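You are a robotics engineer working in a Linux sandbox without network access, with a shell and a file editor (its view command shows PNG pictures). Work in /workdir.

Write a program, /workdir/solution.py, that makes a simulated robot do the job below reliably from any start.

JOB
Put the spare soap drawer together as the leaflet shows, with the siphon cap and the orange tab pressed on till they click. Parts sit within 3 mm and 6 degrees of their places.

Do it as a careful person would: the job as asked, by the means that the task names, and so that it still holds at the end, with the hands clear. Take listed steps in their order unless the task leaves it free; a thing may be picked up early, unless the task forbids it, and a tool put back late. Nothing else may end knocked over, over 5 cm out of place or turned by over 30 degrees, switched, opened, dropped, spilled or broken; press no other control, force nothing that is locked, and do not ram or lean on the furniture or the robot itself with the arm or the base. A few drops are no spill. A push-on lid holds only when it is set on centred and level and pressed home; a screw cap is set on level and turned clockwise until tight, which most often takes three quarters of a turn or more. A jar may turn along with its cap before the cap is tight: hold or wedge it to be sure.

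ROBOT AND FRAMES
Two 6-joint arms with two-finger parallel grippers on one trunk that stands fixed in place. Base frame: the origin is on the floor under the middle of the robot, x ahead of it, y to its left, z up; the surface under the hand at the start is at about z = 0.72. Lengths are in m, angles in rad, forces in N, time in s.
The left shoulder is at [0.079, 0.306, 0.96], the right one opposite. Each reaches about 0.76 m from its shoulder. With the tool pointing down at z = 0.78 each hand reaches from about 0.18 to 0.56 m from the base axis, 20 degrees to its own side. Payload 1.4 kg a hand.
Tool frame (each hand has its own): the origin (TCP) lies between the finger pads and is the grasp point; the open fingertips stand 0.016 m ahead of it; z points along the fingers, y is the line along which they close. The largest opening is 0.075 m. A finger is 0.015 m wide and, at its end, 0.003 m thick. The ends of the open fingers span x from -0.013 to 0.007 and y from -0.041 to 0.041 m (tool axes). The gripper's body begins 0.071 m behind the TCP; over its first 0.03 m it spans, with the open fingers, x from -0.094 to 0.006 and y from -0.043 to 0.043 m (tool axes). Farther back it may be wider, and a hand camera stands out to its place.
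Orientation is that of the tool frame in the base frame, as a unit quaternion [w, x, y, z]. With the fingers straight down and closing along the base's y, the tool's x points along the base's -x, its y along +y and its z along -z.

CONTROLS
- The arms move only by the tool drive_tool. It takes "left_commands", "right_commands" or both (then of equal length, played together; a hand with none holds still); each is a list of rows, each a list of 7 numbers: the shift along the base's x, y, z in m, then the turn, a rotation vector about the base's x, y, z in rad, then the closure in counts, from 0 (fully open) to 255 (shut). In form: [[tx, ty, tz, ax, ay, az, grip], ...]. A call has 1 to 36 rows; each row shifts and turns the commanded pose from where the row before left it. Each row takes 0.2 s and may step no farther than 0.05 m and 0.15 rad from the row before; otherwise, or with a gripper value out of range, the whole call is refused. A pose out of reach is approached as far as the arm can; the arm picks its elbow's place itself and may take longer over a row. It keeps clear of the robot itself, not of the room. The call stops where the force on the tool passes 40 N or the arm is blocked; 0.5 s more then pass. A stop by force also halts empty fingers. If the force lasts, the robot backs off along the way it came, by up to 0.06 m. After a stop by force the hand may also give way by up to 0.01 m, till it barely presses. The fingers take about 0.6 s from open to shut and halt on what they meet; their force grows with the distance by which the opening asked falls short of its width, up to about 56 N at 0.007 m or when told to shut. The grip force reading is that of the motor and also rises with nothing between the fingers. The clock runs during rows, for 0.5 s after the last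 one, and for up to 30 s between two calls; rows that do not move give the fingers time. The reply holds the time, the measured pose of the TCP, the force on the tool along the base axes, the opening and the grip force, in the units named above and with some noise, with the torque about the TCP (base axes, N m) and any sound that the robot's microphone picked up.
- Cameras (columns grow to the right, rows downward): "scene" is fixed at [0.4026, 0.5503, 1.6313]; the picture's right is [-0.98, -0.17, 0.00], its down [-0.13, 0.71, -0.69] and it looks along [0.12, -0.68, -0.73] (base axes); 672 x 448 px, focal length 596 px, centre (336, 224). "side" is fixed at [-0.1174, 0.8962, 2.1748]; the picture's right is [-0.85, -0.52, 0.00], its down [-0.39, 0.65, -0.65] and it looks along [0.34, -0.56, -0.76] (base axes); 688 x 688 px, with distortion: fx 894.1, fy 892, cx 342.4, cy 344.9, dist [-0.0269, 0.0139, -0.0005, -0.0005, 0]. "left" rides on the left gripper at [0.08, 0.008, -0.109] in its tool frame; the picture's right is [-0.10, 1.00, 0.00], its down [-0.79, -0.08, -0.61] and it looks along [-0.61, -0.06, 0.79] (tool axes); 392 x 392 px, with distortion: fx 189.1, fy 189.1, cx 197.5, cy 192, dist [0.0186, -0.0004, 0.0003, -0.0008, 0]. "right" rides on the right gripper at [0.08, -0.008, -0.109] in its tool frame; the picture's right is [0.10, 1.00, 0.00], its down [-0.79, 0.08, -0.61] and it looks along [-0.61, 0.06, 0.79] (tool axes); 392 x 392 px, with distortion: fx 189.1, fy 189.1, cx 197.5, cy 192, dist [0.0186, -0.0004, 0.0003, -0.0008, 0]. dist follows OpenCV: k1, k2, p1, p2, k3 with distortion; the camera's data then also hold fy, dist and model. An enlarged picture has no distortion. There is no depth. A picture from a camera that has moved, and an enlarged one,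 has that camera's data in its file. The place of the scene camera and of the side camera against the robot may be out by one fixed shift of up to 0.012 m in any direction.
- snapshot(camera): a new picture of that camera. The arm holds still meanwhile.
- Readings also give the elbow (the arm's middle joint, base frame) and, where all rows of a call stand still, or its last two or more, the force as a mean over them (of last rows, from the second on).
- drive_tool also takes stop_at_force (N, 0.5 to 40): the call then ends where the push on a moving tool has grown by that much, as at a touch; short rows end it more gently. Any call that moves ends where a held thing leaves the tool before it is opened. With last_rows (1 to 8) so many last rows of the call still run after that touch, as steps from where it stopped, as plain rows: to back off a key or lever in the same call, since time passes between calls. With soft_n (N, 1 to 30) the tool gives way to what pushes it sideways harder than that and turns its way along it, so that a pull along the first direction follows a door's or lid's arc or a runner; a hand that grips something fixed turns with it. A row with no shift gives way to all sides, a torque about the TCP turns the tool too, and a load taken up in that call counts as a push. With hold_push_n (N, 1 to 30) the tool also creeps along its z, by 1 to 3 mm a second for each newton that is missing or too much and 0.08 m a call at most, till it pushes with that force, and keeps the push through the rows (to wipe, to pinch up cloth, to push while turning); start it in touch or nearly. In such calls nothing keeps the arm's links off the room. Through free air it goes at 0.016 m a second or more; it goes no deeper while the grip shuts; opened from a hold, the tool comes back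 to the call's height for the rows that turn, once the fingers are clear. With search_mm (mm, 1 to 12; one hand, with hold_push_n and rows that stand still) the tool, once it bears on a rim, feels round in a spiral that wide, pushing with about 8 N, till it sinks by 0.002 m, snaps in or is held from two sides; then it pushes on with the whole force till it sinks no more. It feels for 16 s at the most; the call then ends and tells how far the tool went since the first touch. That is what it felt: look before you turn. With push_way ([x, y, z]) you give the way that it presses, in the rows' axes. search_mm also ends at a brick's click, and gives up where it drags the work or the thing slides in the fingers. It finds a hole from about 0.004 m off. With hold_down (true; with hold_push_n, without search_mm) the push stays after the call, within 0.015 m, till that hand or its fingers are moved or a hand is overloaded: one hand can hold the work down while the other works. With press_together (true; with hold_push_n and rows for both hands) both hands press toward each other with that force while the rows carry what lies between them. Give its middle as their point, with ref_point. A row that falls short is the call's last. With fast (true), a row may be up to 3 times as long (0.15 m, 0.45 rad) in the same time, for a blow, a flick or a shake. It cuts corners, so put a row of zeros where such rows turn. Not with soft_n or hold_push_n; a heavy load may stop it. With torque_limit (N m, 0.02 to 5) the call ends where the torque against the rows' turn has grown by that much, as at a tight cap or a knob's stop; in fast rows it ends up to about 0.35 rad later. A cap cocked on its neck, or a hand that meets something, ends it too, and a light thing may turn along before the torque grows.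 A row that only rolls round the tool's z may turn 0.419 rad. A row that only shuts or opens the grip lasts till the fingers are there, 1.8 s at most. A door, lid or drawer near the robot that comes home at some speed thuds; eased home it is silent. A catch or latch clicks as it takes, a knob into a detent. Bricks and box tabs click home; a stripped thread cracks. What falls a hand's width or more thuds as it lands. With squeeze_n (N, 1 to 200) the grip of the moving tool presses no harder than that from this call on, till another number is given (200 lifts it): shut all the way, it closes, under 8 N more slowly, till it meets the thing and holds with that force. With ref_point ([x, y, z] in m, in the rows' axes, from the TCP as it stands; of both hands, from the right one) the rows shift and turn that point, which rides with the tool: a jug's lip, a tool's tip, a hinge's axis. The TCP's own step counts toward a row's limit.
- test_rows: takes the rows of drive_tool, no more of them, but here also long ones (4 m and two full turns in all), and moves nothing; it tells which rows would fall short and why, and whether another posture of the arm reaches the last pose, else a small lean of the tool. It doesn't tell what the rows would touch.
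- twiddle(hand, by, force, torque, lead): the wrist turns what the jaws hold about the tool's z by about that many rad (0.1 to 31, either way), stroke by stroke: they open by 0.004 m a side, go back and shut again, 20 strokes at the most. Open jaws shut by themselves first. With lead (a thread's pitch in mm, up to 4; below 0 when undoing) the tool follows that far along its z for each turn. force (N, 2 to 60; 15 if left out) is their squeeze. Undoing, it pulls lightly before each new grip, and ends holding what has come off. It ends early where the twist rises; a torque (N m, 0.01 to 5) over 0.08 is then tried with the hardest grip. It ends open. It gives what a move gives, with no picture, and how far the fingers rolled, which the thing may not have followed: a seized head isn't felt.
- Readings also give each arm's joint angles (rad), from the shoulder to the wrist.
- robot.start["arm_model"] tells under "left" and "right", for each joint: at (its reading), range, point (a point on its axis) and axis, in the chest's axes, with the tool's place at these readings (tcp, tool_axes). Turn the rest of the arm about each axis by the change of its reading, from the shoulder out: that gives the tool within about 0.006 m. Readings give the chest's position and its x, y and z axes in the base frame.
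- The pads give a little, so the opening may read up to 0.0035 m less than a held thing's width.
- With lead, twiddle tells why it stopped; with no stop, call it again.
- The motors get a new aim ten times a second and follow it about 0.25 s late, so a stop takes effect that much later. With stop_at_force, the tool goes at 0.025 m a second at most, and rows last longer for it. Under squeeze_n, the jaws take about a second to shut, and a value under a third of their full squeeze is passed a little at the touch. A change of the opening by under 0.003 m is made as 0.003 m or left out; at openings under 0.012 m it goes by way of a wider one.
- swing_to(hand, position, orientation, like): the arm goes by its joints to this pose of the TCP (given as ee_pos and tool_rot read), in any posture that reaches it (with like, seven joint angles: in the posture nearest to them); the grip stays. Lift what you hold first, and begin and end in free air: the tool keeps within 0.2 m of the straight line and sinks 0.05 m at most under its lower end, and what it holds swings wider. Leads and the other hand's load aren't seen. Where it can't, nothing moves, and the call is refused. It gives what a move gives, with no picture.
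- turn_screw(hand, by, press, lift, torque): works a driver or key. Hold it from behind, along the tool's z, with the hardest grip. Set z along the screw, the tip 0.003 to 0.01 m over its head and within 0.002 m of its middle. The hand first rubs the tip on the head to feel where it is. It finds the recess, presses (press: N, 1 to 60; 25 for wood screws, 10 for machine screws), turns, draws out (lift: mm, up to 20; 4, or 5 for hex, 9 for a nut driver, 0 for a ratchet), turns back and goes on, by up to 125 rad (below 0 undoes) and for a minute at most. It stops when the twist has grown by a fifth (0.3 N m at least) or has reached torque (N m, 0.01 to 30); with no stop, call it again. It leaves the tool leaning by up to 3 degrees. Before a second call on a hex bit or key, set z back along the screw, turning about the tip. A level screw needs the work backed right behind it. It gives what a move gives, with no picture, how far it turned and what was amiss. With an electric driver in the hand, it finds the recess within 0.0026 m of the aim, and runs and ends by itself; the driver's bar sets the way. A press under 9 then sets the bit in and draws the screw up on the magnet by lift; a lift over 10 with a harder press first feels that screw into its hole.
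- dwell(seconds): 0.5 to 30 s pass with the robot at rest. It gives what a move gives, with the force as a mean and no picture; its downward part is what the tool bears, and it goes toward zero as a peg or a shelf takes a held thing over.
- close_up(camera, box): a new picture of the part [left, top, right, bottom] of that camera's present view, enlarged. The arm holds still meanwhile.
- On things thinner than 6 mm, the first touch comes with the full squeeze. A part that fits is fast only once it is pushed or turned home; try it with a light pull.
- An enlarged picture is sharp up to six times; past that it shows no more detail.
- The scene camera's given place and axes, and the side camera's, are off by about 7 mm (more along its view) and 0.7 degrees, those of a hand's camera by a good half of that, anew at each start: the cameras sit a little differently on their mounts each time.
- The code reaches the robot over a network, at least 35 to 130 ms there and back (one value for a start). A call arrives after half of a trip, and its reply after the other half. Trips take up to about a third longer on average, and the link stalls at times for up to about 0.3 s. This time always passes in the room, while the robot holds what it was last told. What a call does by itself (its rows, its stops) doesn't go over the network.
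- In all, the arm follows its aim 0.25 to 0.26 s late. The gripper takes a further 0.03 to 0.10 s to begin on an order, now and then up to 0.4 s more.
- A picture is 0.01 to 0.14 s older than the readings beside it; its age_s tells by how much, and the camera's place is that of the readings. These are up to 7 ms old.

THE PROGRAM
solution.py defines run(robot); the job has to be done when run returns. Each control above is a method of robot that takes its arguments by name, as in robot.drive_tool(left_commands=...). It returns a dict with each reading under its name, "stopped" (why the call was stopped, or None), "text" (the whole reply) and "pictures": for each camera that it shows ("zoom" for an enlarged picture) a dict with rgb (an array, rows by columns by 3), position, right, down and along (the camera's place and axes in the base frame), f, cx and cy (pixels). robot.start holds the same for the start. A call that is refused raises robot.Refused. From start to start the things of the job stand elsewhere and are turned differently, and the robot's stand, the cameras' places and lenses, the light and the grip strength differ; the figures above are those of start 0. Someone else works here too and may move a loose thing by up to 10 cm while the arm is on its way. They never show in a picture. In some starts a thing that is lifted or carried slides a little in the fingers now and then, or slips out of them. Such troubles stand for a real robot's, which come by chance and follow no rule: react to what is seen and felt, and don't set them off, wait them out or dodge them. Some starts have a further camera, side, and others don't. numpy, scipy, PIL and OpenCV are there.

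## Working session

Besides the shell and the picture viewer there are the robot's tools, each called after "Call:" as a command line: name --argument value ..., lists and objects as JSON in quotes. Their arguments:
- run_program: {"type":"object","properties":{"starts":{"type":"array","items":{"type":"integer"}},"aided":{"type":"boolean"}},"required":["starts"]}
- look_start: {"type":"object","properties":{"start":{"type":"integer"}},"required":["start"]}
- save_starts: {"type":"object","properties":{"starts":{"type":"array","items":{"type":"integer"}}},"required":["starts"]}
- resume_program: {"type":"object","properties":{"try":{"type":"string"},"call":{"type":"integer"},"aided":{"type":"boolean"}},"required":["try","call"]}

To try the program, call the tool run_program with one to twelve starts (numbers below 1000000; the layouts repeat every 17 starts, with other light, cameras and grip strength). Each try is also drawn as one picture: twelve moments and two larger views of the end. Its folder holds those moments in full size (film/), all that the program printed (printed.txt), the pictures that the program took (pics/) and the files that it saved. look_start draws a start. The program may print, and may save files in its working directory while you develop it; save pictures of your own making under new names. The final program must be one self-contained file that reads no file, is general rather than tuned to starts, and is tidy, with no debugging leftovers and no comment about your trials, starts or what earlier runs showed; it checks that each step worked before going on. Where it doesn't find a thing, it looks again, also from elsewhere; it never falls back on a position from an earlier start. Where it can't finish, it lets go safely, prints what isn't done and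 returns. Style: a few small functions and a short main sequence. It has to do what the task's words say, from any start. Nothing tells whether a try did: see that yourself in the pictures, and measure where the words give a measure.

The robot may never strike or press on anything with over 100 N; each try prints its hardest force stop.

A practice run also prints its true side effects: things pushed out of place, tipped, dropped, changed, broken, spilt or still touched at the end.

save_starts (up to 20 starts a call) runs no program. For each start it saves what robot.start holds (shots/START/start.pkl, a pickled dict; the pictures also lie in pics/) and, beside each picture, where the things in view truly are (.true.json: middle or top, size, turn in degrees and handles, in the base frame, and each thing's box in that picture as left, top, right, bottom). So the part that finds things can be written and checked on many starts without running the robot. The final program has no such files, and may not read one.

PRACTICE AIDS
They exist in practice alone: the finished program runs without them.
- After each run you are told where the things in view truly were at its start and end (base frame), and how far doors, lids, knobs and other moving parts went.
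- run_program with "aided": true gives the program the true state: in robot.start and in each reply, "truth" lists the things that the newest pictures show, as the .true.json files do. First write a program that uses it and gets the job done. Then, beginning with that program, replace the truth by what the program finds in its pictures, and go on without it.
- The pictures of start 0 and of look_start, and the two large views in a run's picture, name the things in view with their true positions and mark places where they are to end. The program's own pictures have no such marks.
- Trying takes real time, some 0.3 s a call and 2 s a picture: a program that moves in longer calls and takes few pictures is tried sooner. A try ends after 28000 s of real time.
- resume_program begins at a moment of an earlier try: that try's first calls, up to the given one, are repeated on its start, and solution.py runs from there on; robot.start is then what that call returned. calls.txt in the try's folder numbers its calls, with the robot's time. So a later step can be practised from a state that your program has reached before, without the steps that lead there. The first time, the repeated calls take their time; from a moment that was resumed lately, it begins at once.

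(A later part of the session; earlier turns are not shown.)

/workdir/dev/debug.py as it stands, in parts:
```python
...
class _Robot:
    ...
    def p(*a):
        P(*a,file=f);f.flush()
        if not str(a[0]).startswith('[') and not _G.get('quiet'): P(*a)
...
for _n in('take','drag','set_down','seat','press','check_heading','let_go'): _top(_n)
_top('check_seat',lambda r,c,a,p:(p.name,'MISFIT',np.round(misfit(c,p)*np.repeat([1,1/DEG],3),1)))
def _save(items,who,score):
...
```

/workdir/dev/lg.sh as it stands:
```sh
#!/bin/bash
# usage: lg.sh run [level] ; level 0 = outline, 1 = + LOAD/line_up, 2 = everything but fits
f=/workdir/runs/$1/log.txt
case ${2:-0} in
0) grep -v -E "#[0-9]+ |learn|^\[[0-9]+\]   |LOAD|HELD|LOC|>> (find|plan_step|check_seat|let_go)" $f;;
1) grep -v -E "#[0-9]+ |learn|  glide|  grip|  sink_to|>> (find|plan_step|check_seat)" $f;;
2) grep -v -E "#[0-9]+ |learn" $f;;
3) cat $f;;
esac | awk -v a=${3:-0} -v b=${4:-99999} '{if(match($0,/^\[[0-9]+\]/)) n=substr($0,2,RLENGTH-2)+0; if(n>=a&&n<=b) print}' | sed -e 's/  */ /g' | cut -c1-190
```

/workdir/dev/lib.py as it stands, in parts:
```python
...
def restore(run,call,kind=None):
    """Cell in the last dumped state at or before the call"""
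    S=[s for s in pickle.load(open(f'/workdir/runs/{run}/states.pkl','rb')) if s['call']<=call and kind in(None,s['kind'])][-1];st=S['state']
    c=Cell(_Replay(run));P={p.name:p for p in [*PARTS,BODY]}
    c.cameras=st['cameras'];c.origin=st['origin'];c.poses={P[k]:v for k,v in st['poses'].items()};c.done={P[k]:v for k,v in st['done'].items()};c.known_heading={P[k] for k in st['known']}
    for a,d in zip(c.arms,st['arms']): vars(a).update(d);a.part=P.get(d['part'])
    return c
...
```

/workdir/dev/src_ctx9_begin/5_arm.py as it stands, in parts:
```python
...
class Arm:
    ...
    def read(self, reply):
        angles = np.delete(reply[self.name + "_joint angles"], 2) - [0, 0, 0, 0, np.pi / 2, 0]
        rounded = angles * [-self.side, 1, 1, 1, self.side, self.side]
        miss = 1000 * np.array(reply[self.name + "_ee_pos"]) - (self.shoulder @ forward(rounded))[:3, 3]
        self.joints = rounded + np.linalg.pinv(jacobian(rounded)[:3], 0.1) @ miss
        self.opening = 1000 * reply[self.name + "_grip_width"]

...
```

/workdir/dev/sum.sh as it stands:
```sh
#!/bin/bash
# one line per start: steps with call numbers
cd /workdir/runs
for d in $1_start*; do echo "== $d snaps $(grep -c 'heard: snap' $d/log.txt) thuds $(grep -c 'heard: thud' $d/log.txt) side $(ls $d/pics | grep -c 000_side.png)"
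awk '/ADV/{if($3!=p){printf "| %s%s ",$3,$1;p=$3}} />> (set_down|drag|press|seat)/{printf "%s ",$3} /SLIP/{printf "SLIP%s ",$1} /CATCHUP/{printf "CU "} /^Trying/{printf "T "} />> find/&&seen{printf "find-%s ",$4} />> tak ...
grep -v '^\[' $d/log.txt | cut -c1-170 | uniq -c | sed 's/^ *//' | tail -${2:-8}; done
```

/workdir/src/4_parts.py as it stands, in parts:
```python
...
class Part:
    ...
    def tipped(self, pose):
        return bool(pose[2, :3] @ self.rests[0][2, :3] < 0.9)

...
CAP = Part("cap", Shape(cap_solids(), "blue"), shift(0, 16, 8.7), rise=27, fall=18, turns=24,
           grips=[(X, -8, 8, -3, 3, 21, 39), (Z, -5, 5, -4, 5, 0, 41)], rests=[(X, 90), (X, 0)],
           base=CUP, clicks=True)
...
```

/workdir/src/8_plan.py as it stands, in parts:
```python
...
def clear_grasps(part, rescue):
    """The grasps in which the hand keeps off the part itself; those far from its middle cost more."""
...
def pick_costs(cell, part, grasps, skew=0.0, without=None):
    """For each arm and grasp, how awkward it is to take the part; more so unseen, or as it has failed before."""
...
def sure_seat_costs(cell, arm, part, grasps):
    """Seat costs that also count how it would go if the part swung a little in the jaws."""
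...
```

Call:
run_program --starts '[300,301,302,303,306,307,311,314,315,316]' --aided true

```text
start 300: the program ran to its end; ended at 1117 s after 502 calls; force stops 0; side effects: none; picture: runs/039_start300/film.png
truly, at the start (base frame, m): liquid gate middle [0.506, 0.093, 0.759], turned -13.0 degrees; powder sieve middle [0.704, 0.108, 0.76], turned 55.0 degrees; softener cup middle [0.507, -0.324, 0.757], turned -96.0 degrees; softener grid middle [0.416, -0.424, 0.74], turned -68.0 degrees; drawer front panel middle [0.64, 0.099, 0.763], turned -104.0 degrees; siphon cap middle [0.454, -0.121, 0.737], turned -128.0 degrees; release tab middle [0.531, -0.443, 0.736], turned -124.0 degrees
truly, at the end (base frame, m): liquid gate middle [0.651, -0.117, 0.763], turned -103.0 degrees; powder sieve middle [0.672, -0.23, 0.764], turned 77.0 degrees; softener cup middle [0.589, -0.161, 0.761], turned -103.0 degrees; softener grid middle [0.589, -0.16, 0.795], turned -103.0 degrees; drawer front panel middle [0.529, -0.139, 0.765], turned -103.0 degrees; siphon cap middle [0.605, -0.164, 0.762], turned -126.0 degrees; release tab middle [0.679, -0.182, 0.786], turned -103.0 degrees

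start 301: the program ran to its end; ended at 988 s after 458 calls; force stops 0; side effects: none; picture: runs/039_start301/film.png
truly, at the start (base frame, m): liquid gate middle [0.366, 0.251, 0.759], turned 3.0 degrees; powder sieve middle [0.327, 0.352, 0.76], turned -144.0 degrees; softener cup middle [0.542, -0.142, 0.757], turned 76.0 degrees; softener grid middle [0.524, -0.31, 0.74], turned -162.0 degrees; drawer front panel middle [0.51, 0.352, 0.763], turned 106.0 degrees; siphon cap middle [0.359, -0.04, 0.737], turned 93.0 degrees; release tab middle [0.31, 0.057, 0.734], turned 91.0 degrees; soap drawer board middle [0.487, 0.037, 0.732], turned -87.0 degrees; soap drawer body middle [0.547, 0.04, 0.758], turned -87.0 degrees
truly, at the end (base frame, m): liquid gate middle [0.564, 0.091, 0.763], turned -87.0 degrees; powder sieve middle [0.615, -0.013, 0.764], turned -87.0 degrees; softener cup middle [0.516, 0.031, 0.761], turned -87.0 degrees; softener grid middle [0.516, 0.031, 0.795], turned -87.0 degrees; drawer front panel middle [0.453, 0.035, 0.765], turned -87.0 degrees; siphon cap middle [0.532, 0.032, 0.762], turned -154.0 degrees; release tab middle [0.608, 0.037, 0.786], turned 93.0 degrees

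start 302: the program ran to its end; ended at 977 s after 453 calls; force stops 0; side effects: none; picture: runs/039_start302/film.png
truly, at the start (base frame, m): liquid gate middle [0.519, 0.142, 0.759], turned -12.0 degrees; powder sieve middle [0.503, 0.013, 0.76], turned -113.0 degrees; softener cup middle [0.472, -0.232, 0.757], turned -175.0 degrees; softener grid middle [0.511, -0.457, 0.74], turned 92.0 degrees; drawer front panel middle [0.554, 0.298, 0.763], turned 18.0 degrees; siphon cap middle [0.551, 0.053, 0.737], turned 162.0 degrees; release tab middle [0.426, -0.076, 0.736], turned -98.0 degrees
truly, at the end (base frame, m): liquid gate middle [0.67, -0.064, 0.763], turned -102.0 degrees; powder sieve middle [0.695, -0.176, 0.764], turned -102.0 degrees; softener cup middle [0.61, -0.109, 0.761], turned -102.0 degrees; softener grid middle [0.61, -0.109, 0.795], turned 78.0 degrees; drawer front panel middle [0.549, -0.089, 0.765], turned -102.0 degrees; siphon cap middle [0.625, -0.112, 0.762], turned -81.0 degrees; release tab middle [0.7, -0.127, 0.786], turned -102.0 degrees

start 303: the program ran to its end; ended at 1028 s after 469 calls; force stops 0; side effects: none; picture: runs/039_start303/film.png
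truly, at the start (base frame, m): liquid gate middle [0.497, 0.073, 0.759], turned -4.0 degrees; powder sieve middle [0.455, -0.045, 0.76], turned 117.0 degrees; softener cup middle [0.577, -0.447, 0.757], turned -98.0 degrees; softener grid middle [0.594, -0.378, 0.74], turned 86.0 degrees; drawer front panel middle [0.517, 0.219, 0.763], turned -165.0 degrees; siphon cap middle [0.628, -0.323, 0.737], turned 24.0 degrees; release tab middle [0.399, -0.372, 0.734], turned -124.0 degrees
truly, at the end (base frame, m): liquid gate middle [0.675, -0.11, 0.763], turned -94.0 degrees; powder sieve middle [0.715, -0.218, 0.764], turned 86.0 degrees; softener cup middle [0.622, -0.162, 0.761], turned -94.0 degrees; softener grid middle [0.621, -0.162, 0.795], turned 86.0 degrees; drawer front panel middle [0.559, -0.151, 0.765], turned -94.0 degrees; siphon cap middle [0.638, -0.163, 0.762], turned -70.0 degrees; release tab middle [0.713, -0.168, 0.786], turned -94.0 degrees

start 306: the program ran to its end; ended at 1092 s after 504 calls; force stops 0; side effects: none; picture: runs/039_start306/film.png
truly, at the start (base frame, m): liquid gate middle [0.496, 0.041, 0.759], turned -13.0 degrees; powder sieve middle [0.622, 0.008, 0.76], turned -51.0 degrees; softener cup middle [0.536, -0.501, 0.757], turned -158.0 degrees; softener grid middle [0.398, -0.499, 0.74], turned 130.0 degrees; drawer front panel middle [0.671, 0.129, 0.763], turned 162.0 degrees; siphon cap middle [0.548, -0.398, 0.737], turned 24.0 degrees; release tab middle [0.505, -0.331, 0.736], turned -41.0 degrees
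truly, at the end (base frame, m): liquid gate middle [0.644, -0.167, 0.763], turned -103.0 degrees; powder sieve middle [0.667, -0.28, 0.764], turned -103.0 degrees; softener cup middle [0.583, -0.211, 0.761], turned -102.0 degrees; softener grid middle [0.583, -0.211, 0.795], turned 77.0 degrees; drawer front panel middle [0.523, -0.19, 0.765], turned -103.0 degrees; siphon cap middle [0.599, -0.214, 0.762], turned -77.0 degrees; release tab middle [0.673, -0.231, 0.786], turned -103.0 degrees; soap drawer board middle [0.555, -0.198, 0.732], turned -103.0 degrees

start 307: the program ran to its end; ended at 958 s after 373 calls; force stops 0; side effects: none; picture: runs/039_start307/film.png
truly, at the start (base frame, m): liquid gate middle [0.495, 0.229, 0.759], turned 5.0 degrees; powder sieve middle [0.592, 0.152, 0.76], turned -20.0 degrees; softener cup middle [0.523, -0.101, 0.757], turned -70.0 degrees; softener grid middle [0.544, -0.372, 0.74], turned -125.0 degrees; drawer front panel middle [0.479, 0.118, 0.763], turned -69.0 degrees; siphon cap middle [0.446, -0.013, 0.733], turned 133.0 degrees; release tab middle [0.508, -0.282, 0.736], turned -140.0 degrees; door middle [-0.107, -0.692, 0.999], turned to 0.0 degrees (shut 0.0, open 100.0)
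truly, at the end (base frame, m): liquid gate middle [0.647, 0.068, 0.765], turned 96.0 degrees; powder sieve middle [0.703, -0.032, 0.765], turned -85.0 degrees; softener cup middle [0.603, 0.008, 0.763], turned -84.0 degrees; softener grid middle [0.544, -0.372, 0.74], turned -125.0 degrees; drawer front panel middle [0.479, 0.118, 0.763], turned -69.0 degrees; siphon cap middle [0.586, -0.245, 0.737], turned -3.0 degrees; release tab middle [0.508, -0.282, 0.736], turned -140.0 degrees
truly, parts that move: door turns from 0 (shut) to 100 (open) degrees: 0 at the start, 0 to 0 on the way, 0 at the end

start 311: the program ran to its end; ended at 1323 s after 578 calls; force stops 0; side effects: none; picture: runs/039_start311/film.png
truly, at the start (base frame, m): liquid gate middle [0.459, 0.148, 0.759], turned 13.0 degrees; powder sieve middle [0.506, 0.03, 0.76], turned -54.0 degrees; softener cup middle [0.454, -0.053, 0.757], turned -169.0 degrees; softener grid middle [0.541, -0.409, 0.74], turned 154.0 degrees; drawer front panel middle [0.542, 0.238, 0.763], turned -77.0 degrees; siphon cap middle [0.743, -0.269, 0.737], turned 51.0 degrees; release tab middle [0.617, -0.16, 0.736], turned 64.0 degrees
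truly, at the end (base frame, m): liquid gate middle [0.671, 0.025, 0.764], turned 104.0 degrees; powder sieve middle [0.742, -0.065, 0.765], turned -76.0 degrees; softener cup middle [0.636, -0.041, 0.762], turned -76.0 degrees; softener grid middle [0.636, -0.041, 0.796], turned 104.0 degrees; drawer front panel middle [0.573, -0.05, 0.767], turned -76.0 degrees; siphon cap middle [0.651, -0.037, 0.763], turned 173.0 degrees; release tab middle [0.725, -0.019, 0.786], turned 104.0 degrees; soap drawer board middle [0.615, -0.043, 0.732], turned -77.0 degrees; soap drawer body middle [0.663, -0.028, 0.759], turned -76.0 degrees; soap drawer leaflet middle [0.904, 0.095, 0.853], turned -72.0 degrees

start 314: the program ran to its end; ended at 1303 s after 582 calls; force stops 0; side effects: none; picture: runs/039_start314/film.png
truly, at the start (base frame, m): liquid gate middle [0.46, 0.171, 0.759], turned -5.0 degrees; powder sieve middle [0.635, 0.273, 0.76], turned -141.0 degrees; softener cup middle [0.452, -0.299, 0.757], turned 118.0 degrees; softener grid middle [0.553, -0.339, 0.74], turned -14.0 degrees; drawer front panel middle [0.647, 0.144, 0.763], turned 177.0 degrees; siphon cap middle [0.372, -0.458, 0.737], turned -104.0 degrees; release tab middle [0.426, -0.071, 0.736], turned -20.0 degrees
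truly, at the end (base frame, m): liquid gate middle [0.635, -0.015, 0.763], turned 85.0 degrees; powder sieve middle [0.673, -0.124, 0.764], turned -95.0 degrees; softener cup middle [0.581, -0.067, 0.761], turned -95.0 degrees; softener grid middle [0.581, -0.067, 0.795], turned -95.0 degrees; drawer front panel middle [0.519, -0.055, 0.765], turned -95.0 degrees; siphon cap middle [0.597, -0.068, 0.762], turned -162.0 degrees; release tab middle [0.672, -0.074, 0.786], turned -94.0 degrees

start 315: the program ran to its end; ended at 1382 s after 594 calls; force stops 0; side effects: none; picture: runs/039_start315/film.png
truly, at the start (base frame, m): liquid gate middle [0.415, 0.258, 0.759], turned -3.0 degrees; powder sieve middle [0.448, 0.173, 0.76], turned -42.0 degrees; softener cup middle [0.551, -0.233, 0.757], turned 119.0 degrees; softener grid middle [0.431, -0.285, 0.74], turned 100.0 degrees; drawer front panel middle [0.542, 0.272, 0.763], turned 69.0 degrees; siphon cap middle [0.537, 0.137, 0.737], turned -109.0 degrees; release tab middle [0.399, -0.014, 0.736], turned 179.0 degrees; soap drawer board middle [0.512, 0.032, 0.732], turned -93.0 degrees; soap drawer body middle [0.572, 0.029, 0.758], turned -93.0 degrees
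truly, at the end (base frame, m): liquid gate middle [0.595, 0.077, 0.763], turned 87.0 degrees; powder sieve middle [0.636, -0.031, 0.764], turned -93.0 degrees; softener cup middle [0.542, 0.024, 0.761], turned -93.0 degrees; softener grid middle [0.542, 0.023, 0.795], turned 87.0 degrees; drawer front panel middle [0.48, 0.034, 0.765], turned -93.0 degrees; siphon cap middle [0.558, 0.023, 0.762], turned 67.0 degrees; release tab middle [0.634, 0.019, 0.786], turned -93.0 degrees

start 316: the program ran to its end; ended at 1038 s after 454 calls; force stops 0; side effects: none; picture: runs/039_start316/film.png
truly, at the start (base frame, m): liquid gate middle [0.389, 0.216, 0.759], turned -10.0 degrees; powder sieve middle [0.367, 0.314, 0.76], turned -63.0 degrees; softener cup middle [0.453, -0.217, 0.757], turned 62.0 degrees; softener grid middle [0.277, -0.425, 0.737], turned 71.0 degrees; drawer front panel middle [0.522, 0.282, 0.763], turned 100.0 degrees; siphon cap middle [0.379, 0.109, 0.737], turned -59.0 degrees; release tab middle [0.347, -0.129, 0.736], turned 139.0 degrees
truly, at the end (base frame, m): liquid gate middle [0.547, 0.016, 0.763], turned 80.0 degrees; powder sieve middle [0.575, -0.096, 0.764], turned -100.0 degrees; softener cup middle [0.489, -0.031, 0.761], turned -100.0 degrees; softener grid middle [0.489, -0.031, 0.795], turned -100.0 degrees; drawer front panel middle [0.428, -0.013, 0.765], turned -100.0 degrees; siphon cap middle [0.505, -0.033, 0.762], turned 56.0 degrees; release tab middle [0.579, -0.046, 0.786], turned 80.0 degrees
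```

```bash
cd /workdir; dev/sum.sh 038
```

```text
== 038_start* snaps  thuds  side 0grep: 038_start*/log.txt: No such file or directory
grep: 038_start*/log.txt: No such file or directory
ls: cannot access '038_start*/pics': No such file or directory
awk: fatal: cannot open file `038_start*/log.txt' for reading: No such file or directory
grep: 038_start*/log.txt: No such file or directory
```

```bash
cd /workdir && dev/sum.sh 039; dev/lg.sh 039_start307 1 270 | cut -c1-150 | grep -v "LOC\|HELD+\|line_up\|LOAD\|bear"
```

```text
== 039_start300 snaps 2 thuds 0 side 1
| gate[34] T find-gate seat | sieve[106] set_down set_down seat | cup[198] seat | cap[250] seat press | grid[330] T find-grid seat | tab[382] seat press | panel[454] seat 
1 Trying again: the fingers did not close on the gate as planned.
1 Trying again: the grid is not where it was.
1 real 1872 s, cpu 189, 502 calls, 332 MB
== 039_start301 snaps 2 thuds 0 side 1
| gate[32] seat CU | sieve[89] seat | cup[128] set_down seat | cap[194] seat press | grid[276] seat | tab[316] set_down seat CU CU press | panel[417] seat 
1 real 1696 s, cpu 173, 458 calls, 333 MB
== 039_start302 snaps 2 thuds 0 side 1
CU | gate[33] seat | sieve[82] seat | cup[123] seat | cap[175] set_down seat press | grid[266] seat | tab[302] seat press | panel[367] seat CU CU CU 
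1 real 1644 s, cpu 172, 453 calls, 334 MB
== 039_start303 snaps 2 thuds 0 side 1
| gate[33] seat | sieve[90] seat | cup[141] seat | cap[180] T find-cap seat press | grid[267] seat | tab[312] seat press | panel[378] set_down seat CU 
1 Trying again: the cap is not where it was.
1 real 1751 s, cpu 167, 469 calls, 333 MB
== 039_start306 snaps 2 thuds 0 side 1
| gate[32] seat | sieve[101] seat | cup[144] seat | cap[184] set_down seat press | grid[289] T find-grid seat | tab[343] seat press | panel[415] set_down seat 
1 Trying again: the grid is not where it was.
1 real 1823 s, cpu 198, 504 calls, 330 MB
== 039_start307 snaps 0 thuds 0 side 1
CU | gate[35] CU drag find-drawer seat | sieve[149] set_down find-cup T drag find-drawer set_down seat CU | cup[292] seat | cap[332] set_down T T T T 
1 Trying again: something was moved meanwhile.
4 Trying again: no hand gets the cap to its place.
1 Stopped: no hand gets the cap to its place. Not done: cap, grid, tab, panel
1 real 1634 s, cpu 250, 373 calls, 334 MB
== 039_start311 snaps 2 thuds 0 side 1
| gate[34] seat | sieve[90] set_down drag find-drawer set_down seat | cup[216] seat | cap[260] set_down CU set_down seat press | grid[389] seat | tab[422] set_down seat press | panel[510] drag find-drawer seat T find-panel | _dump('adv',cell,part=part.name);_log('ADV',part.name,'t=%d'%(_tm.time()-_G['t0']));return 
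1     check_seat(cell, arm, part, 0.7)
1     ~~~~~~~~~~^^^^^^^^^^^^^^^^^^^^^^
1   File "solution.py", line 2042, in w
1     if show: _log('<<',name,*show(r,*a))
1                              ~~~~^^^^^^
1 TypeError: <lambda>() takes 4 positional arguments but 5 were given
1 
1 real 2150 s, cpu 230, 578 calls, 335 MB
== 039_start314 snaps 2 thuds 0 side 1
CU | gate[36] seat CU | sieve[108] set_down T find-sieve seat | cup[209] set_down seat CU | cap[291] seat press | grid[352] seat | tab[416] seat press | panel[502] set_down CU seat CU 
1 Trying again: the sieve is not where it was.
1 real 2079 s, cpu 214, 582 calls, 334 MB
== 039_start315 snaps 2 thuds 0 side 1
| gate[34] seat | sieve[158] find-sieve T seat | cup[214] set_down seat | cap[288] set_down set_down CU seat CU press | grid[430] seat | tab[467] seat press | panel[534] seat 
1 Trying again: something was moved meanwhile.
1 real 2220 s, cpu 285, 594 calls, 333 MB
== 039_start316 snaps 2 thuds 0 side 1
| gate[33] seat | sieve[90] seat CU CU | cup[144] set_down seat | cap[218] seat press | grid[291] seat | tab[338] seat press | panel[397] seat press 
1 real 1800 s, cpu 202, 454 calls, 334 MB
[275] HELD f296 0.77/0.77/0.52 0.77 139 [-0.2 -0. 0.1 0. 0.1 -0. ] open 40.3 
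[281] HELD f303 0.92/0.32/0.40 0.92 87 [-0. -0. 0. 0. 0. -0.] open 40.3 
[285] >> let_go right
[290] CATCHUP [ 0.79 -0.04 0.52] [-0.01 -0.05 0.26 -0.29 -0.01 0. ]
[292] << check_seat sieve MISFIT [-0. -0.1 0.3 -0.5 -0.1 -0.1]
[292] ADV cup t=1194
[293] >> check_heading cup
[297] << plan_step right tilt 45 w 48.8 cost 2.8 None q [0.05 1.22 0.75 1.12 0.76 1.68]
[297] >> take
[310] HELD f340 0.87/0.89/0.61 0.89 261 [-0.1 0. 0. -0. 0. -0. ] open 48.4 
[310] >> seat right
[314] HELD f341 0.82/0.82/0.63 0.83 261 [-0.1 0. 0.2 -0. -0.2 -0. ] open 48.4 
[320] HELD f348 0.85/0.85/0.60 0.85 264 [-0.1 0.1 -0. -0. -0.1 0.1] open 48.4 
[324] HELD f355 0.83/0.58/0.85 0.85 208 [-0. 0.2 0. -0.1 -0.1 0.2] open 48.4 
[327] >> let_go right
[332] << check_seat cup MISFIT [ 0.2 0.1 0.1 -0. -0. 0.3]
[332] ADV cap t=1348
[333] >> check_heading cap
[337] << plan_step right tilt 23 w 41.0 cost 9.5 [ 241.59 -120.13 8. ] q [0.71 0.77 1.74 0.18 0.1 1.11]
[337] >> take
[350] HELD f384 0.90/0.92/0.92 0.90 58 [ 0.1 -0. 0. -0. -0. -0. ] open 40.6 
[350] >> set_down right
[353] HELD f389 0.93/0.93/0.93 0.93 47 [-0.1 -0. -0.3 0. 0.1 -0. ] open 40.3 
[358] >> let_go right
[361] ADV cap t=1472
Trying again: no hand gets the cap to its place.
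[363] ADV cap t=1493
[364] >> check_heading cap
Trying again: no hand gets the cap to its place.
[367] ADV cap t=1538
[368] >> check_heading cap
Trying again: no hand gets the cap to its place.
[369] ADV cap t=1571
[370] >> check_heading cap
Trying again: no hand gets the cap to its place.
[371] ADV cap t=1601
[372] >> check_heading cap
Stopped: no hand gets the cap to its place. Not done: cap, grid, tab, panel
real 1634 s, cpu 250, 373 calls, 334 MB
```

```bash
cd /workdir && sed -i "s/_top('check_seat',lambda r,c,a,p:/_top('check_seat',lambda r,c,a,p,*_:/" dev/debug.py && cat > /tmp/t.py <<'P'
exec(open('/workdir/dev/lib.py').read())
for call in (332,361,363):
    c=restore('039_start307',call,'adv');g=clear_grasps(CAP,CAP.tipped(c.poses[CAP]))
    print(call,{p.name:np.round(T[:3,3],1) for p,T in c.poses.items()});print(np.round(c.poses[CAP],2),CAP.tipped(c.poses[CAP]))
    S=np.array([sure_seat_costs(c,a,CAP,g) for a in c.arms]);P=pick_costs(c,CAP,g)
    print(S.min(1),np.isfinite(S).sum(1),P.min(1),np.isfinite(P).sum(1),(S+P).min(1))
P
python3 /tmp/t.py; dev/lg.sh 039_start307 3 350 367 | cut -c1-120;  dev/lg.sh 039_start311 3 560 | grep '^\[\|^Try' | cut -c1-120
```

```text
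332 {'grid': array([ 382.9, -177.6,    0.3]), 'cap': array([  16.7, -263. ,    0.4]), 'tab': array([ 290.6, -205.4,    0.2]), 'panel': array([-110.4, -199.8,    1.9]), 'drawer body': array([  3.8, -52.8,   0. ])}
[[  -1.      0.05   -0.05   16.67]
 [  -0.06   -0.27    0.96 -262.95]
 [   0.03    0.96    0.27    0.4 ]
 [   0.      0.      0.      1.  ]] False
[1.   0.93] [563 613] [1.4 1.4] [1129 1406] [inf inf]
361 {'grid': array([ 382.9, -177.6,    0.3]), 'tab': array([ 290.6, -205.4,    0.2]), 'panel': array([-110.4, -199.8,    1.9]), 'drawer body': array([  3.8, -52.8,   0. ]), 'cap': array([ 241.3, -121.9,    3.2])}
[[   0.16    0.      0.99  241.28]
 [   0.99   -0.     -0.16 -121.94]
 [   0.      1.     -0.      3.16]
 [   0.      0.      0.      1.  ]] False
[1.   0.93] [563 613] [inf inf] [0 0] [inf inf]
363 {'grid': array([ 382.9, -177.6,    0.3]), 'tab': array([ 290.6, -205.4,    0.2]), 'panel': array([-110.4, -199.8,    1.9]), 'drawer body': array([  3.8, -52.8,   0. ]), 'cap': array([ 244.1, -117.6,    2.4])}
[[   0.18   -0.02    0.98  244.13]
 [   0.98    0.     -0.18 -117.63]
 [  -0.      1.      0.02    2.45]
 [   0.      0.      0.      1.  ]] False
[1.   0.93] [563 613] [inf inf] [0 0] [inf inf]
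[350] HELD f384 0.90/0.92/0.92 0.90 58 [ 0.1 -0. 0. -0. -0. -0. ] open 40.6 
[350] >> set_down right
[352] #385 has_left fit body 0.81 1204 [-0. 0.1 0.3 0.1 0.4 0.1]
[352] #386 has_left fit grid 0.76 277 [-0.3 0. -0.2 -0. -0. 0.2]
[352] #387 has_left fit tab 0.81 107 [ 0. -0.2 -0.1 -0. 0. 0. ]
[352] #388 has_left fit panel 0.88 175 [-0. -0.4 -0.1 -0. 0. 0.1]
[353] HELD f389 0.93/0.93/0.93 0.93 47 [-0.1 -0. -0.3 0. 0.1 -0. ] open 40.3 
[354] glide calls 1 by [ 0.7 0.3 -9.9] miss [-0.2 2.5 0.8 0.4 -0.4 -0. ]
[355] glide calls 1 by [ 0.2 -2.5 -10.8] miss [ 0.6 1.5 1.7 0.5 -0.2 -0.1]
[358] sink_to calls 3 by -5.7 short 0.9
[358] >> let_go right
[359] grip calls 1 59 ->59.5
[360] glide calls 1 by [-0.1 -0. 35. ] miss [ 0.1 -1. 0.9 -0. 0. 0. ]
[361] #390 sight search cap 0.94 58 [-0.6 -3.2 -4.8 0. 0. 4.9]
[361] ADV cap t=1472
[362] #391 has_left fit body 0.81 1203 [-0. 0.1 0.2 0.1 0.4 0.1]
[362] #392 has_left fit cap 0.62 98 [ 0.1 0.9 0.5 -0. -0. -0.1]
[363] #393 examine search cap 0.89 98 [ 1.4 -0.7 -0.7 -0.4 -1.1 13.2]
[363] #394 examine search cap 0.95 61 [ 3.3 8.7 -0.2 0.1 0.1 14.1]
[363] #395 has_left fit tab 0.83 130 [ 0.1 -0.1 0. 0. 0. 0.3]
[363] #396 has_left fit panel 0.88 175 [-0.1 -0.4 -0.2 -0. 0. 0.1]
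[363] >> plan_step cap
Trying again: no hand gets the cap to its place.
[363] ADV cap t=1493
[364] #397 has_left fit body 0.81 1203 [-0. 0.1 0.2 0.1 0.4 0.1]
[364] #398 has_left fit cap 0.72 98 [-0.1 0. -0.1 -0. -0. -0. ]
[364] #399 has_left fit tab 0.84 130 [ 0.1 -0.2 -0. -0. 0. 0.3]
[364] #400 has_left fit panel 0.87 175 [-0. -0.4 -0.1 -0.1 0. 0.1]
[364] >> check_heading cap
[365] glide calls 1 by [ 0. 0. 45.] miss [-0.4 1.7 3.9 0.6 -0. 0. ]
[367] #401 examine search cap 0.90 98 [-0.4 -4.1 -1.8 -0.5 -0.2 14.5]
[367] #402 examine search cap 0.95 61 [ 1.8 5.9 -1.5 -0.2 0.5 14.9]
[367] >> plan_step cap
Trying again: no hand gets the cap to its place.
[367] ADV cap t=1538
[560] glide calls 1 by [ 4.3 5.1 -13.7] miss [-1.5 -2. -1.9 -0.4 0.3 0. ]
[562] sink_to calls 2 by -11.1 short 1.7
[563] HELD f438 0.76/0.77/0.68 0.77 201 [ 0. 0. 0.1 -0. -0.1 -0.1] open 13.5 
[565] #439 track_body fit body 0.89 840 [-0.7 -0.9 0. -0.2 -0. -0. ]
[565] #440 anchored fit body 0.90 839 [-0.1 -0.3 0.3 -0.4 0. -0.1]
[565] #441 anchored fit body 0.86 127 [ 1.1 0.3 0. -0.1 -0.3 0.5]
[565] learn left [-0. 0.3 0.1 0. 0.1 -0. ]
[565] LOC f442 0.88/0.88 0.88 357 [-0.1 0.3 -0.1 -0. 0.1 0. ]
[565] HELD+ f443 0.74/0.74/0.68 0.74 273 [ 0. 0. 0. 0. -0. 0.] open 13.5 
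[565] LOAD panel vs entry [-0.9 -0.7 -7. -0.4 0.2 -0. ]
[566] glide calls 1 by [ 0.6 0.3 -14.5] miss [-0.1 -0.6 1.7 -0.3 0.3 -0.1]
[566] >> let_go left
[567] grip calls 1 32 ->32.4
[568] glide calls 1 by [-0.2 0.2 35. ] miss [ 2.1 1. 0.3 0.6 -0.4 -0.1]
[568] >> check_seat left panel
[569] #444 track_body fit body 0.89 899 [-0.4 0.2 0. -0.2 -0. -0.1]
[569] #445 anchored fit body 0.88 898 [-0. -0.3 0.1 -0.3 -0. -0.1]
[570] #446 anchored fit body 0.87 107 [ 4. 0.3 1.3 0.1 -1.4 0.4]
[571] #447 check_seat fit panel 0.00 0 [0. 0. 0. 0. 0. 0.]
[571] #448 check_seat fit panel 0.00 0 [0. 0. 0. 0. 0. 0.]
Trying again: the panel is not to be seen at its place.
[571] ADV panel t=2130
[572] #449 has_left fit body 0.83 920 [ 0.1 -0.1 0.2 -0.1 -0.2 -0. ]
[572] >> find panel
[573] glide calls 1 by [ 0. 0. 25.] miss [ 0.1 0.5 -0.2 0.3 -0.2 0. ]
[575] >> check_seat right panel
[576] #450 track_body fit body 0.86 972 [-0. 0. 0. -0.2 -0. 0. ]
[576] #451 anchored fit body 0.87 958 [-0.1 -0.3 0.2 -0.4 -0. -0.1]
[577] #452 anchored fit body 0.69 436 [-1.7 2.3 -2.4 0.1 1.1 1.1]
[577] #453 anchored search body 0.79 487 [-1.8 2.6 -4.4 -0.4 0.1 -1.9]
[578] #454 check_seat fit panel 0.44 717 [-0.8 0.1 -3.3 1.2 0.3 0. ]
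[578] #455 check_seat fit panel 0.52 688 [-1. 0.5 -9.2 -0.3 -0.4 0.2]
[578] #456 check_seat fit panel 0.52 688 [-1.1 0.5 -6.5 -0.3 -0.4 0.1]
[578] #457 check_seat fit panel 0.52 688 [-1.1 0.5 -3.8 -0.3 -0.3 0.1]
[578] #458 check_seat fit panel 0.52 688 [-1.2 0.6 -1.2 -0.3 -0.3 0.1]
[578] #459 check_seat fit panel 0.73 656 [-0.4 1. -6.9 2. 0.1 0.1]
[578] #460 check_seat fit panel 0.73 655 [-0.4 1. -4.2 2. 0. 0.1]
[578] #461 check_seat fit panel 0.74 655 [-0.4 1.1 -1.6 2. 0. 0.1]
[578] #462 check_seat fit panel 0.73 655 [-0.4 1.1 1.1 2. 0. 0.1]
```

```bash
cd /workdir && wc -l src/*.py && cat src/8_plan.py
```

```text
   74 src/1_geometry.py
  158 src/2_shapes.py
  237 src/3_vision.py
   87 src/4_parts.py
  307 src/5_arm.py
  248 src/6_world.py
  223 src/7_find.py
  206 src/8_plan.py
  408 src/9_work.py
 1948 total
# ---------------------------------------------------------------- planning

JAW_ROOM, RELEASE_ROOM = 16.0, 7.0
REGRASP_COST, FAR = 3.0, 680
Step = namedtuple("Step", "part arm grasp width skew spot cost")


@lru_cache(None)
def clear_grasps(part, rescue):
    """The grasps in which the hand keeps off the part itself; those far from its middle cost more."""
    found = []
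    for grip in [*part.grips, *part.rescue_grips * rescue]:
        grasps = grasps_on(*grip)
        hulls = np.vstack([hand_hull(round(grasps.widths[0] + room), side) for room, side in ((5, 1), (JAW_ROOM, -1))])
        for points in np.array_split(hulls, 20):
            spots, clear = moved(grasps.poses, points), True
            for solid in part.shape.solids:
                clear &= ~((spots > solid.corners.min(0) - 2.6) & (spots < solid.corners.max(0) + 2.6)).all(2).any(1)
            grasps = some(grasps, clear)
        middle = moved(inv(grasps.poses @ PADS), part.shape.middle)
        depth = moved(inv(grasps.poses), part.shape.corners)[..., 2].min(1)
        costs = grasps.costs + part.weight * norm(middle, axis=1) / 40
        found.append(some(grasps._replace(costs=costs), (depth > -50) | (part in (BODY, PANEL))))
    return Grasps(*map(np.concatenate, zip(*found)))


def reach_costs(arm, terrain, tools, openings, lift, slack=0.0):
    """How awkward it is to put the tool at these poses and to lift it from there; inf where it cannot."""
    costs = arm.strain(tools, 0.06 - 0.015 * slack) + 0.8 * (1 + tools[..., 2, 2])
    costs[tools[..., 2, 2] > 0.1] = np.inf
    openings = np.broadcast_to(np.minimum(openings, 75), costs.shape)
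    for opening in np.unique(openings):
        chosen = np.isfinite(costs) & (openings == opening)
        tightness = terrain.tightness(tools[chosen], hand_hull(round(opening), arm.side), slack)
        costs[chosen] += np.where(arm.room(shift(z=lift) @ tools[chosen]) > 0.02, tightness, np.inf)
    return costs


def seat_costs(cell, arm, part, grasps, headings, slack=0.0):
    """The cost of ending each grasp with the part at its place, with the best heading and fall for it."""
    falls = np.linspace(0, part.fall + slack, 1 + int((part.fall + slack) / 3))
    terrain, tools = cell.terrain(part), (cell.goal(part) @ headings)[:, None] @ grasps.poses
    costs, fall = np.full(tools.shape[:2], np.inf), np.zeros(tools.shape[:2])
    able = tools[..., 2, 2] < 0.1
    costs[able] = arm.strain(shift(z=part.rise + part.apron + 10) @ tools[able], 0.06 - 0.015 * slack) / 2
    able = np.isfinite(costs)
    openings = np.broadcast_to(grasps.widths + RELEASE_ROOM, able.shape)[able]
    ends = np.array([reach_costs(arm, terrain, shift(z=z) @ tools[able], openings, 0, slack) + z / 15 for z in falls])
    costs[able] += ends.min(0)
    fall[able] = falls[ends.argmin(0)]
    best = costs.argmin(0)
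    return costs.min(0), headings[best], fall[best, np.arange(len(best))]


def swivelled(tools, angle):
    """Tool poses turned about the upright through the finger pads."""
    pads = shift(*np.moveaxis((tools @ PADS)[..., :3, 3], -1, 0))
    return pads @ turn(Z, angle) @ inv(pads) @ tools


def varied(grasps, costs):
    """The cheapest grasp of each kind of approach."""
    order = np.argsort(costs)[:np.isfinite(costs).sum()]
    kinds = np.round(grasps.poses[order, :3, 1:3] * 7).reshape(-1, 6)
    return order[np.unique(kinds, axis=0, return_index=True)[1]]


def spot_costs(cell, part, spots):
    """How badly each pose suits for setting the part down: inf unless it is on the board with room around it."""
    terrain, points = cell.terrain(part), moved(spots, part.shape.points[::9])
    foot = moved(spots, part.shape.corners)[..., 2].min(1)
    free = (terrain.under(points, 1).min(1) == 0) & (terrain.under(points, 16).max(1) == 0) & (abs(foot) < 0.1)
    brink = (abs(points[..., :2] - [0, -60]) - [320, 70]).max((1, 2)).clip(0) / 100
    crowded = (terrain.under(points, 70).max(1) > 20) | (abs(points[..., 0]).min(1) < 100)
    topples = (spots[:, 2, 2] > 0.9) & (part is GATE)
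    sooner = [cell.poses[other][:3, 3] for other in PARTS[:PARTS.index(part)] if other in cell.poses]
    in_the_way = sum((200 - norm(points - place, axis=2).min(1)).clip(0) / 100 for place in sooner[:1])
    return np.where(free, brink + 0.5 * crowded + 20 * topples + in_the_way, np.inf)


def free_spots(cell, part, rests, count):
    """Poses in which the part can be set down, many of them at the board's front edge."""
    found = []
    for rest in rests:
        x, y, yaw = cell.rng.uniform([-400, -280, -np.pi], [400, 90, np.pi], (8 * count, 3)).T
        outline = moved(turn(Z, yaw) @ rest, part.shape.corners)
        spots = shift(x, np.maximum(y, -226 + 30 * (part is CAP) - outline[..., 1].min(1))) @ turn(Z, yaw) @ rest
        found.append(spots[spot_costs(cell, part, spots) < np.inf][:count])
    return np.concatenate(found)


def grounded(part, pose):
    """The pose with the part's lowest point on the board, if it is about there."""
    foot = moved(pose, part.shape.corners)[:, 2].min()
    return shift(z=-foot * (abs(foot) < 4.5)) @ pose


def pick_costs(cell, part, grasps, skew=0.0, without=None):
    """For each arm and grasp, how awkward it is to take the part; more so unseen, or as it has failed before."""
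    pose, terrain = grounded(part, cell.poses[part]), cell.terrain(part, without)
    tools, middle = swivelled(pose @ grasps.poses, skew), moved(pose, part.shape.middle)
    failures = sum(norm(gap(tool, tools) / np.repeat([8, 0.25], 3), axis=1) < 1 for tool in cell.failed_grasps)
    return np.array([grasps.costs + 2 * failures + 3 * terrain.hides(middle, (tools @ arm.mount)[:, :3, 3])
                     + reach_costs(arm, terrain, tools, grasps.widths + JAW_ROOM, 35) for arm in cell.arms])


def sure_seat_costs(cell, arm, part, grasps):
    """Seat costs that also count how it would go if the part swung a little in the jaws."""
    costs = seat_costs(cell, arm, part, grasps, part.symmetries)[0]
    able = some(grasps, costs < np.inf)
    for swing in DEG * np.array([-10, -5, 5, 10] if part is GATE else [-5, 5]):
        swung = able._replace(poses=able.poses @ twisted(PADS, [0, 0, 0, 0, swing, 0]))
        costs[costs < np.inf] += 1.2 * (seat_costs(cell, arm, part, swung, part.symmetries, 3)[0] > 7)
    return costs


def plan_move(cell, part, pose):
    """The step that takes a part in the easiest way that also suits this pose for it, if there is one."""
    grasps = clear_grasps(part, part.tipped(cell.poses[part]))
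    costs = pick_costs(cell, part, grasps) + [arm.strain(pose @ grasps.poses) for arm in cell.arms]
    side, k = np.unravel_index(costs.argmin(), costs.shape)
    if costs.min() < np.inf:
        return Step(part, cell.arms[side], grasps.poses[k], grasps.widths[k], 0, pose, costs.min())


def plan_pull(cell, part):
    """Frees the drawer body's way and draws it nearer if the part's place is too far; and back before the panel."""
    body = cell.poses[BODY]
    if part is PANEL and norm(body[:2, 3]) > 18:
        return plan_move(cell, BODY, np.eye(4))
    if body[1, 3] < -50 or min(norm((cell.goal(part) - arm.base)[:2, 3]) for arm in cell.arms) < FAR:
        return None
    way = shift(y=np.arange(-20, -73 - body[1, 3], -5)) @ body
    for other, pose in cell.poses.items():
        if other is not BODY:
            way = way[Terrain([(other.shape.solids, pose)]).clearance(way, BODY.shape.points, 7) > 0]
            if len(way) == 0:
                return plan_move(cell, other, shift(z=30) @ pose)
    return plan_move(cell, BODY, way[-1])


def plan_clearing(cell, part):
    """The step that takes a neighbour away if the part is much harder to get at for it."""
    grasps = clear_grasps(part, part.tipped(cell.poses[part]))
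    cost = min(pick_costs(cell, part, grasps).min(), 99)
    for other, pose in cell.poses.items():
        if cost > 4 and other not in (part, BODY) and pick_costs(cell, part, grasps, 0, other).min() < cost - 2.5:
            return plan_move(cell, other, shift(z=30) @ pose)


def plan_step(cell, part):
    """The next pick and place. A part that is out of reach squarely is taken askew and swivels in the jaws."""
    grasps = clear_grasps(part, part.tipped(cell.poses[part]))
    seats = np.array([sure_seat_costs(cell, arm, part, grasps) for arm in cell.arms])
    for skew in DEG * np.array([0, 12, -12, 24, -24, 36, -36]):
        picks = pick_costs(cell, part, grasps, skew)
        costs, spots = picks + seats, np.full(seats.shape, None)
        if costs.min() > picks.min() + seats.min() + REGRASP_COST:
            add_detours(cell, part, grasps, picks, seats, costs, spots)
        side, k = np.unravel_index(costs.argmin(), costs.shape)
        if costs.min() < np.inf:
            return Step(part, cell.arms[side], grasps.poses[k], grasps.widths[k], skew, spots[side, k], costs.min())
    raise Trouble(f"no hand gets the {part.name} to its place")


def add_detours(cell, part, grasps, picks, seats, costs, first_spots):
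    """Enters in `costs` and `first_spots` where it pays to set the part down, once or more, and take it anew."""
    tipped, terrain = part.tipped(cell.poses[part]), cell.terrain(part)
    rests = part.rests[1:] if part is GATE else part.rests[:None if tipped else 1]
    spots = free_spots(cell, part, rests, 200 if tipped else 600)
    chosen = []
    for rest in rests:
        tips = moved(rest @ grasps.poses, [(x, 0, FINGER[-1, 0]) for x in FINGER[-1, 1:3]])[..., 2].min(1)
        lying_costs = grasps.costs + np.where(tips > 1.7, 3 / tips.clip(1.2, 8) ** 1.5, np.inf)
        chosen += [varied(grasps, row + lying_costs) for row in [*picks, *seats, *[0] * tipped]]
    chosen = np.unique(np.concatenate(chosen))
    poses, openings = grasps.poses[chosen], grasps.widths[chosen] + JAW_ROOM
    holds = np.array([np.vstack([reach_costs(arm, terrain, batch[:, None] @ poses, openings, 35, slack=-0.5)
                                 for batch in np.array_split(spots, 30)]) for arm in cell.arms])
    onward, stops = seats[:, chosen], REGRASP_COST + spot_costs(cell, part, spots)
    for _ in range(4):
        from_spot = (holds + grasps.costs[chosen] + onward[:, None]).min((0, 2))
        via = holds + (from_spot + stops)[:, None]
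        onward = np.minimum(onward, via.min(1))
    for side, k in zip(*np.nonzero(onward < seats[:, chosen])):
        costs[side, chosen[k]] = picks[side, chosen[k]] + onward[side, k]
        first_spots[side, chosen[k]] = spots[via[side, :, k].argmin()]


def plan_press(cell, part):
    """How shut fingers best bear on the middle of a part's top: arm, tool pose on the part, touching point."""
    top = moved(cell.poses[part], [0, 0, part.shape.corners[:, 2].max()])
    heading, tilt, roll = cell.rng.uniform([-np.pi, 0, -np.pi], [np.pi, 80 * DEG, np.pi], (40000, 3)).T
    tools = shift(*top) @ turn(Z, heading) @ turn(X, tilt) @ turn(Z, roll) @ TOOL_DOWN @ shift(z=-FINGER[-1, 0])
    corners = moved(tools, [(x, y, FINGER[-1, 0]) for x in FINGER[-1, 1:3] for y in (-3, 3)])
    sunk = top[2] - corners[..., 2]
    weights = np.exp(2 * (sunk - sunk.max(1, keepdims=True)))[..., None]
    touch = (corners * weights).sum(1) / weights.sum(1)
    tools = shift(top[0] - touch[:, 0], top[1] - touch[:, 1], sunk.max(1)) @ tools
    terrain, levers = cell.terrain(part), norm((tools @ inv(WRIST_TO_TOOL))[:, :2, 3] - top[:2], axis=1)
    costs = np.array([reach_costs(arm, terrain, shift(z=-3) @ tools, 0, 25) for arm in cell.arms])
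    costs += tilt ** 2 / 2 + (levers / 110) ** 2
    side, k = np.unravel_index(costs.argmin(), costs.shape)
    if costs.min() == np.inf:
        raise Trouble(f"no hand gets at the top of the {part.name}")
    return cell.arms[side], inv(cell.poses[part]) @ tools[k], inv(tools[k]) @ shift(*top)
```

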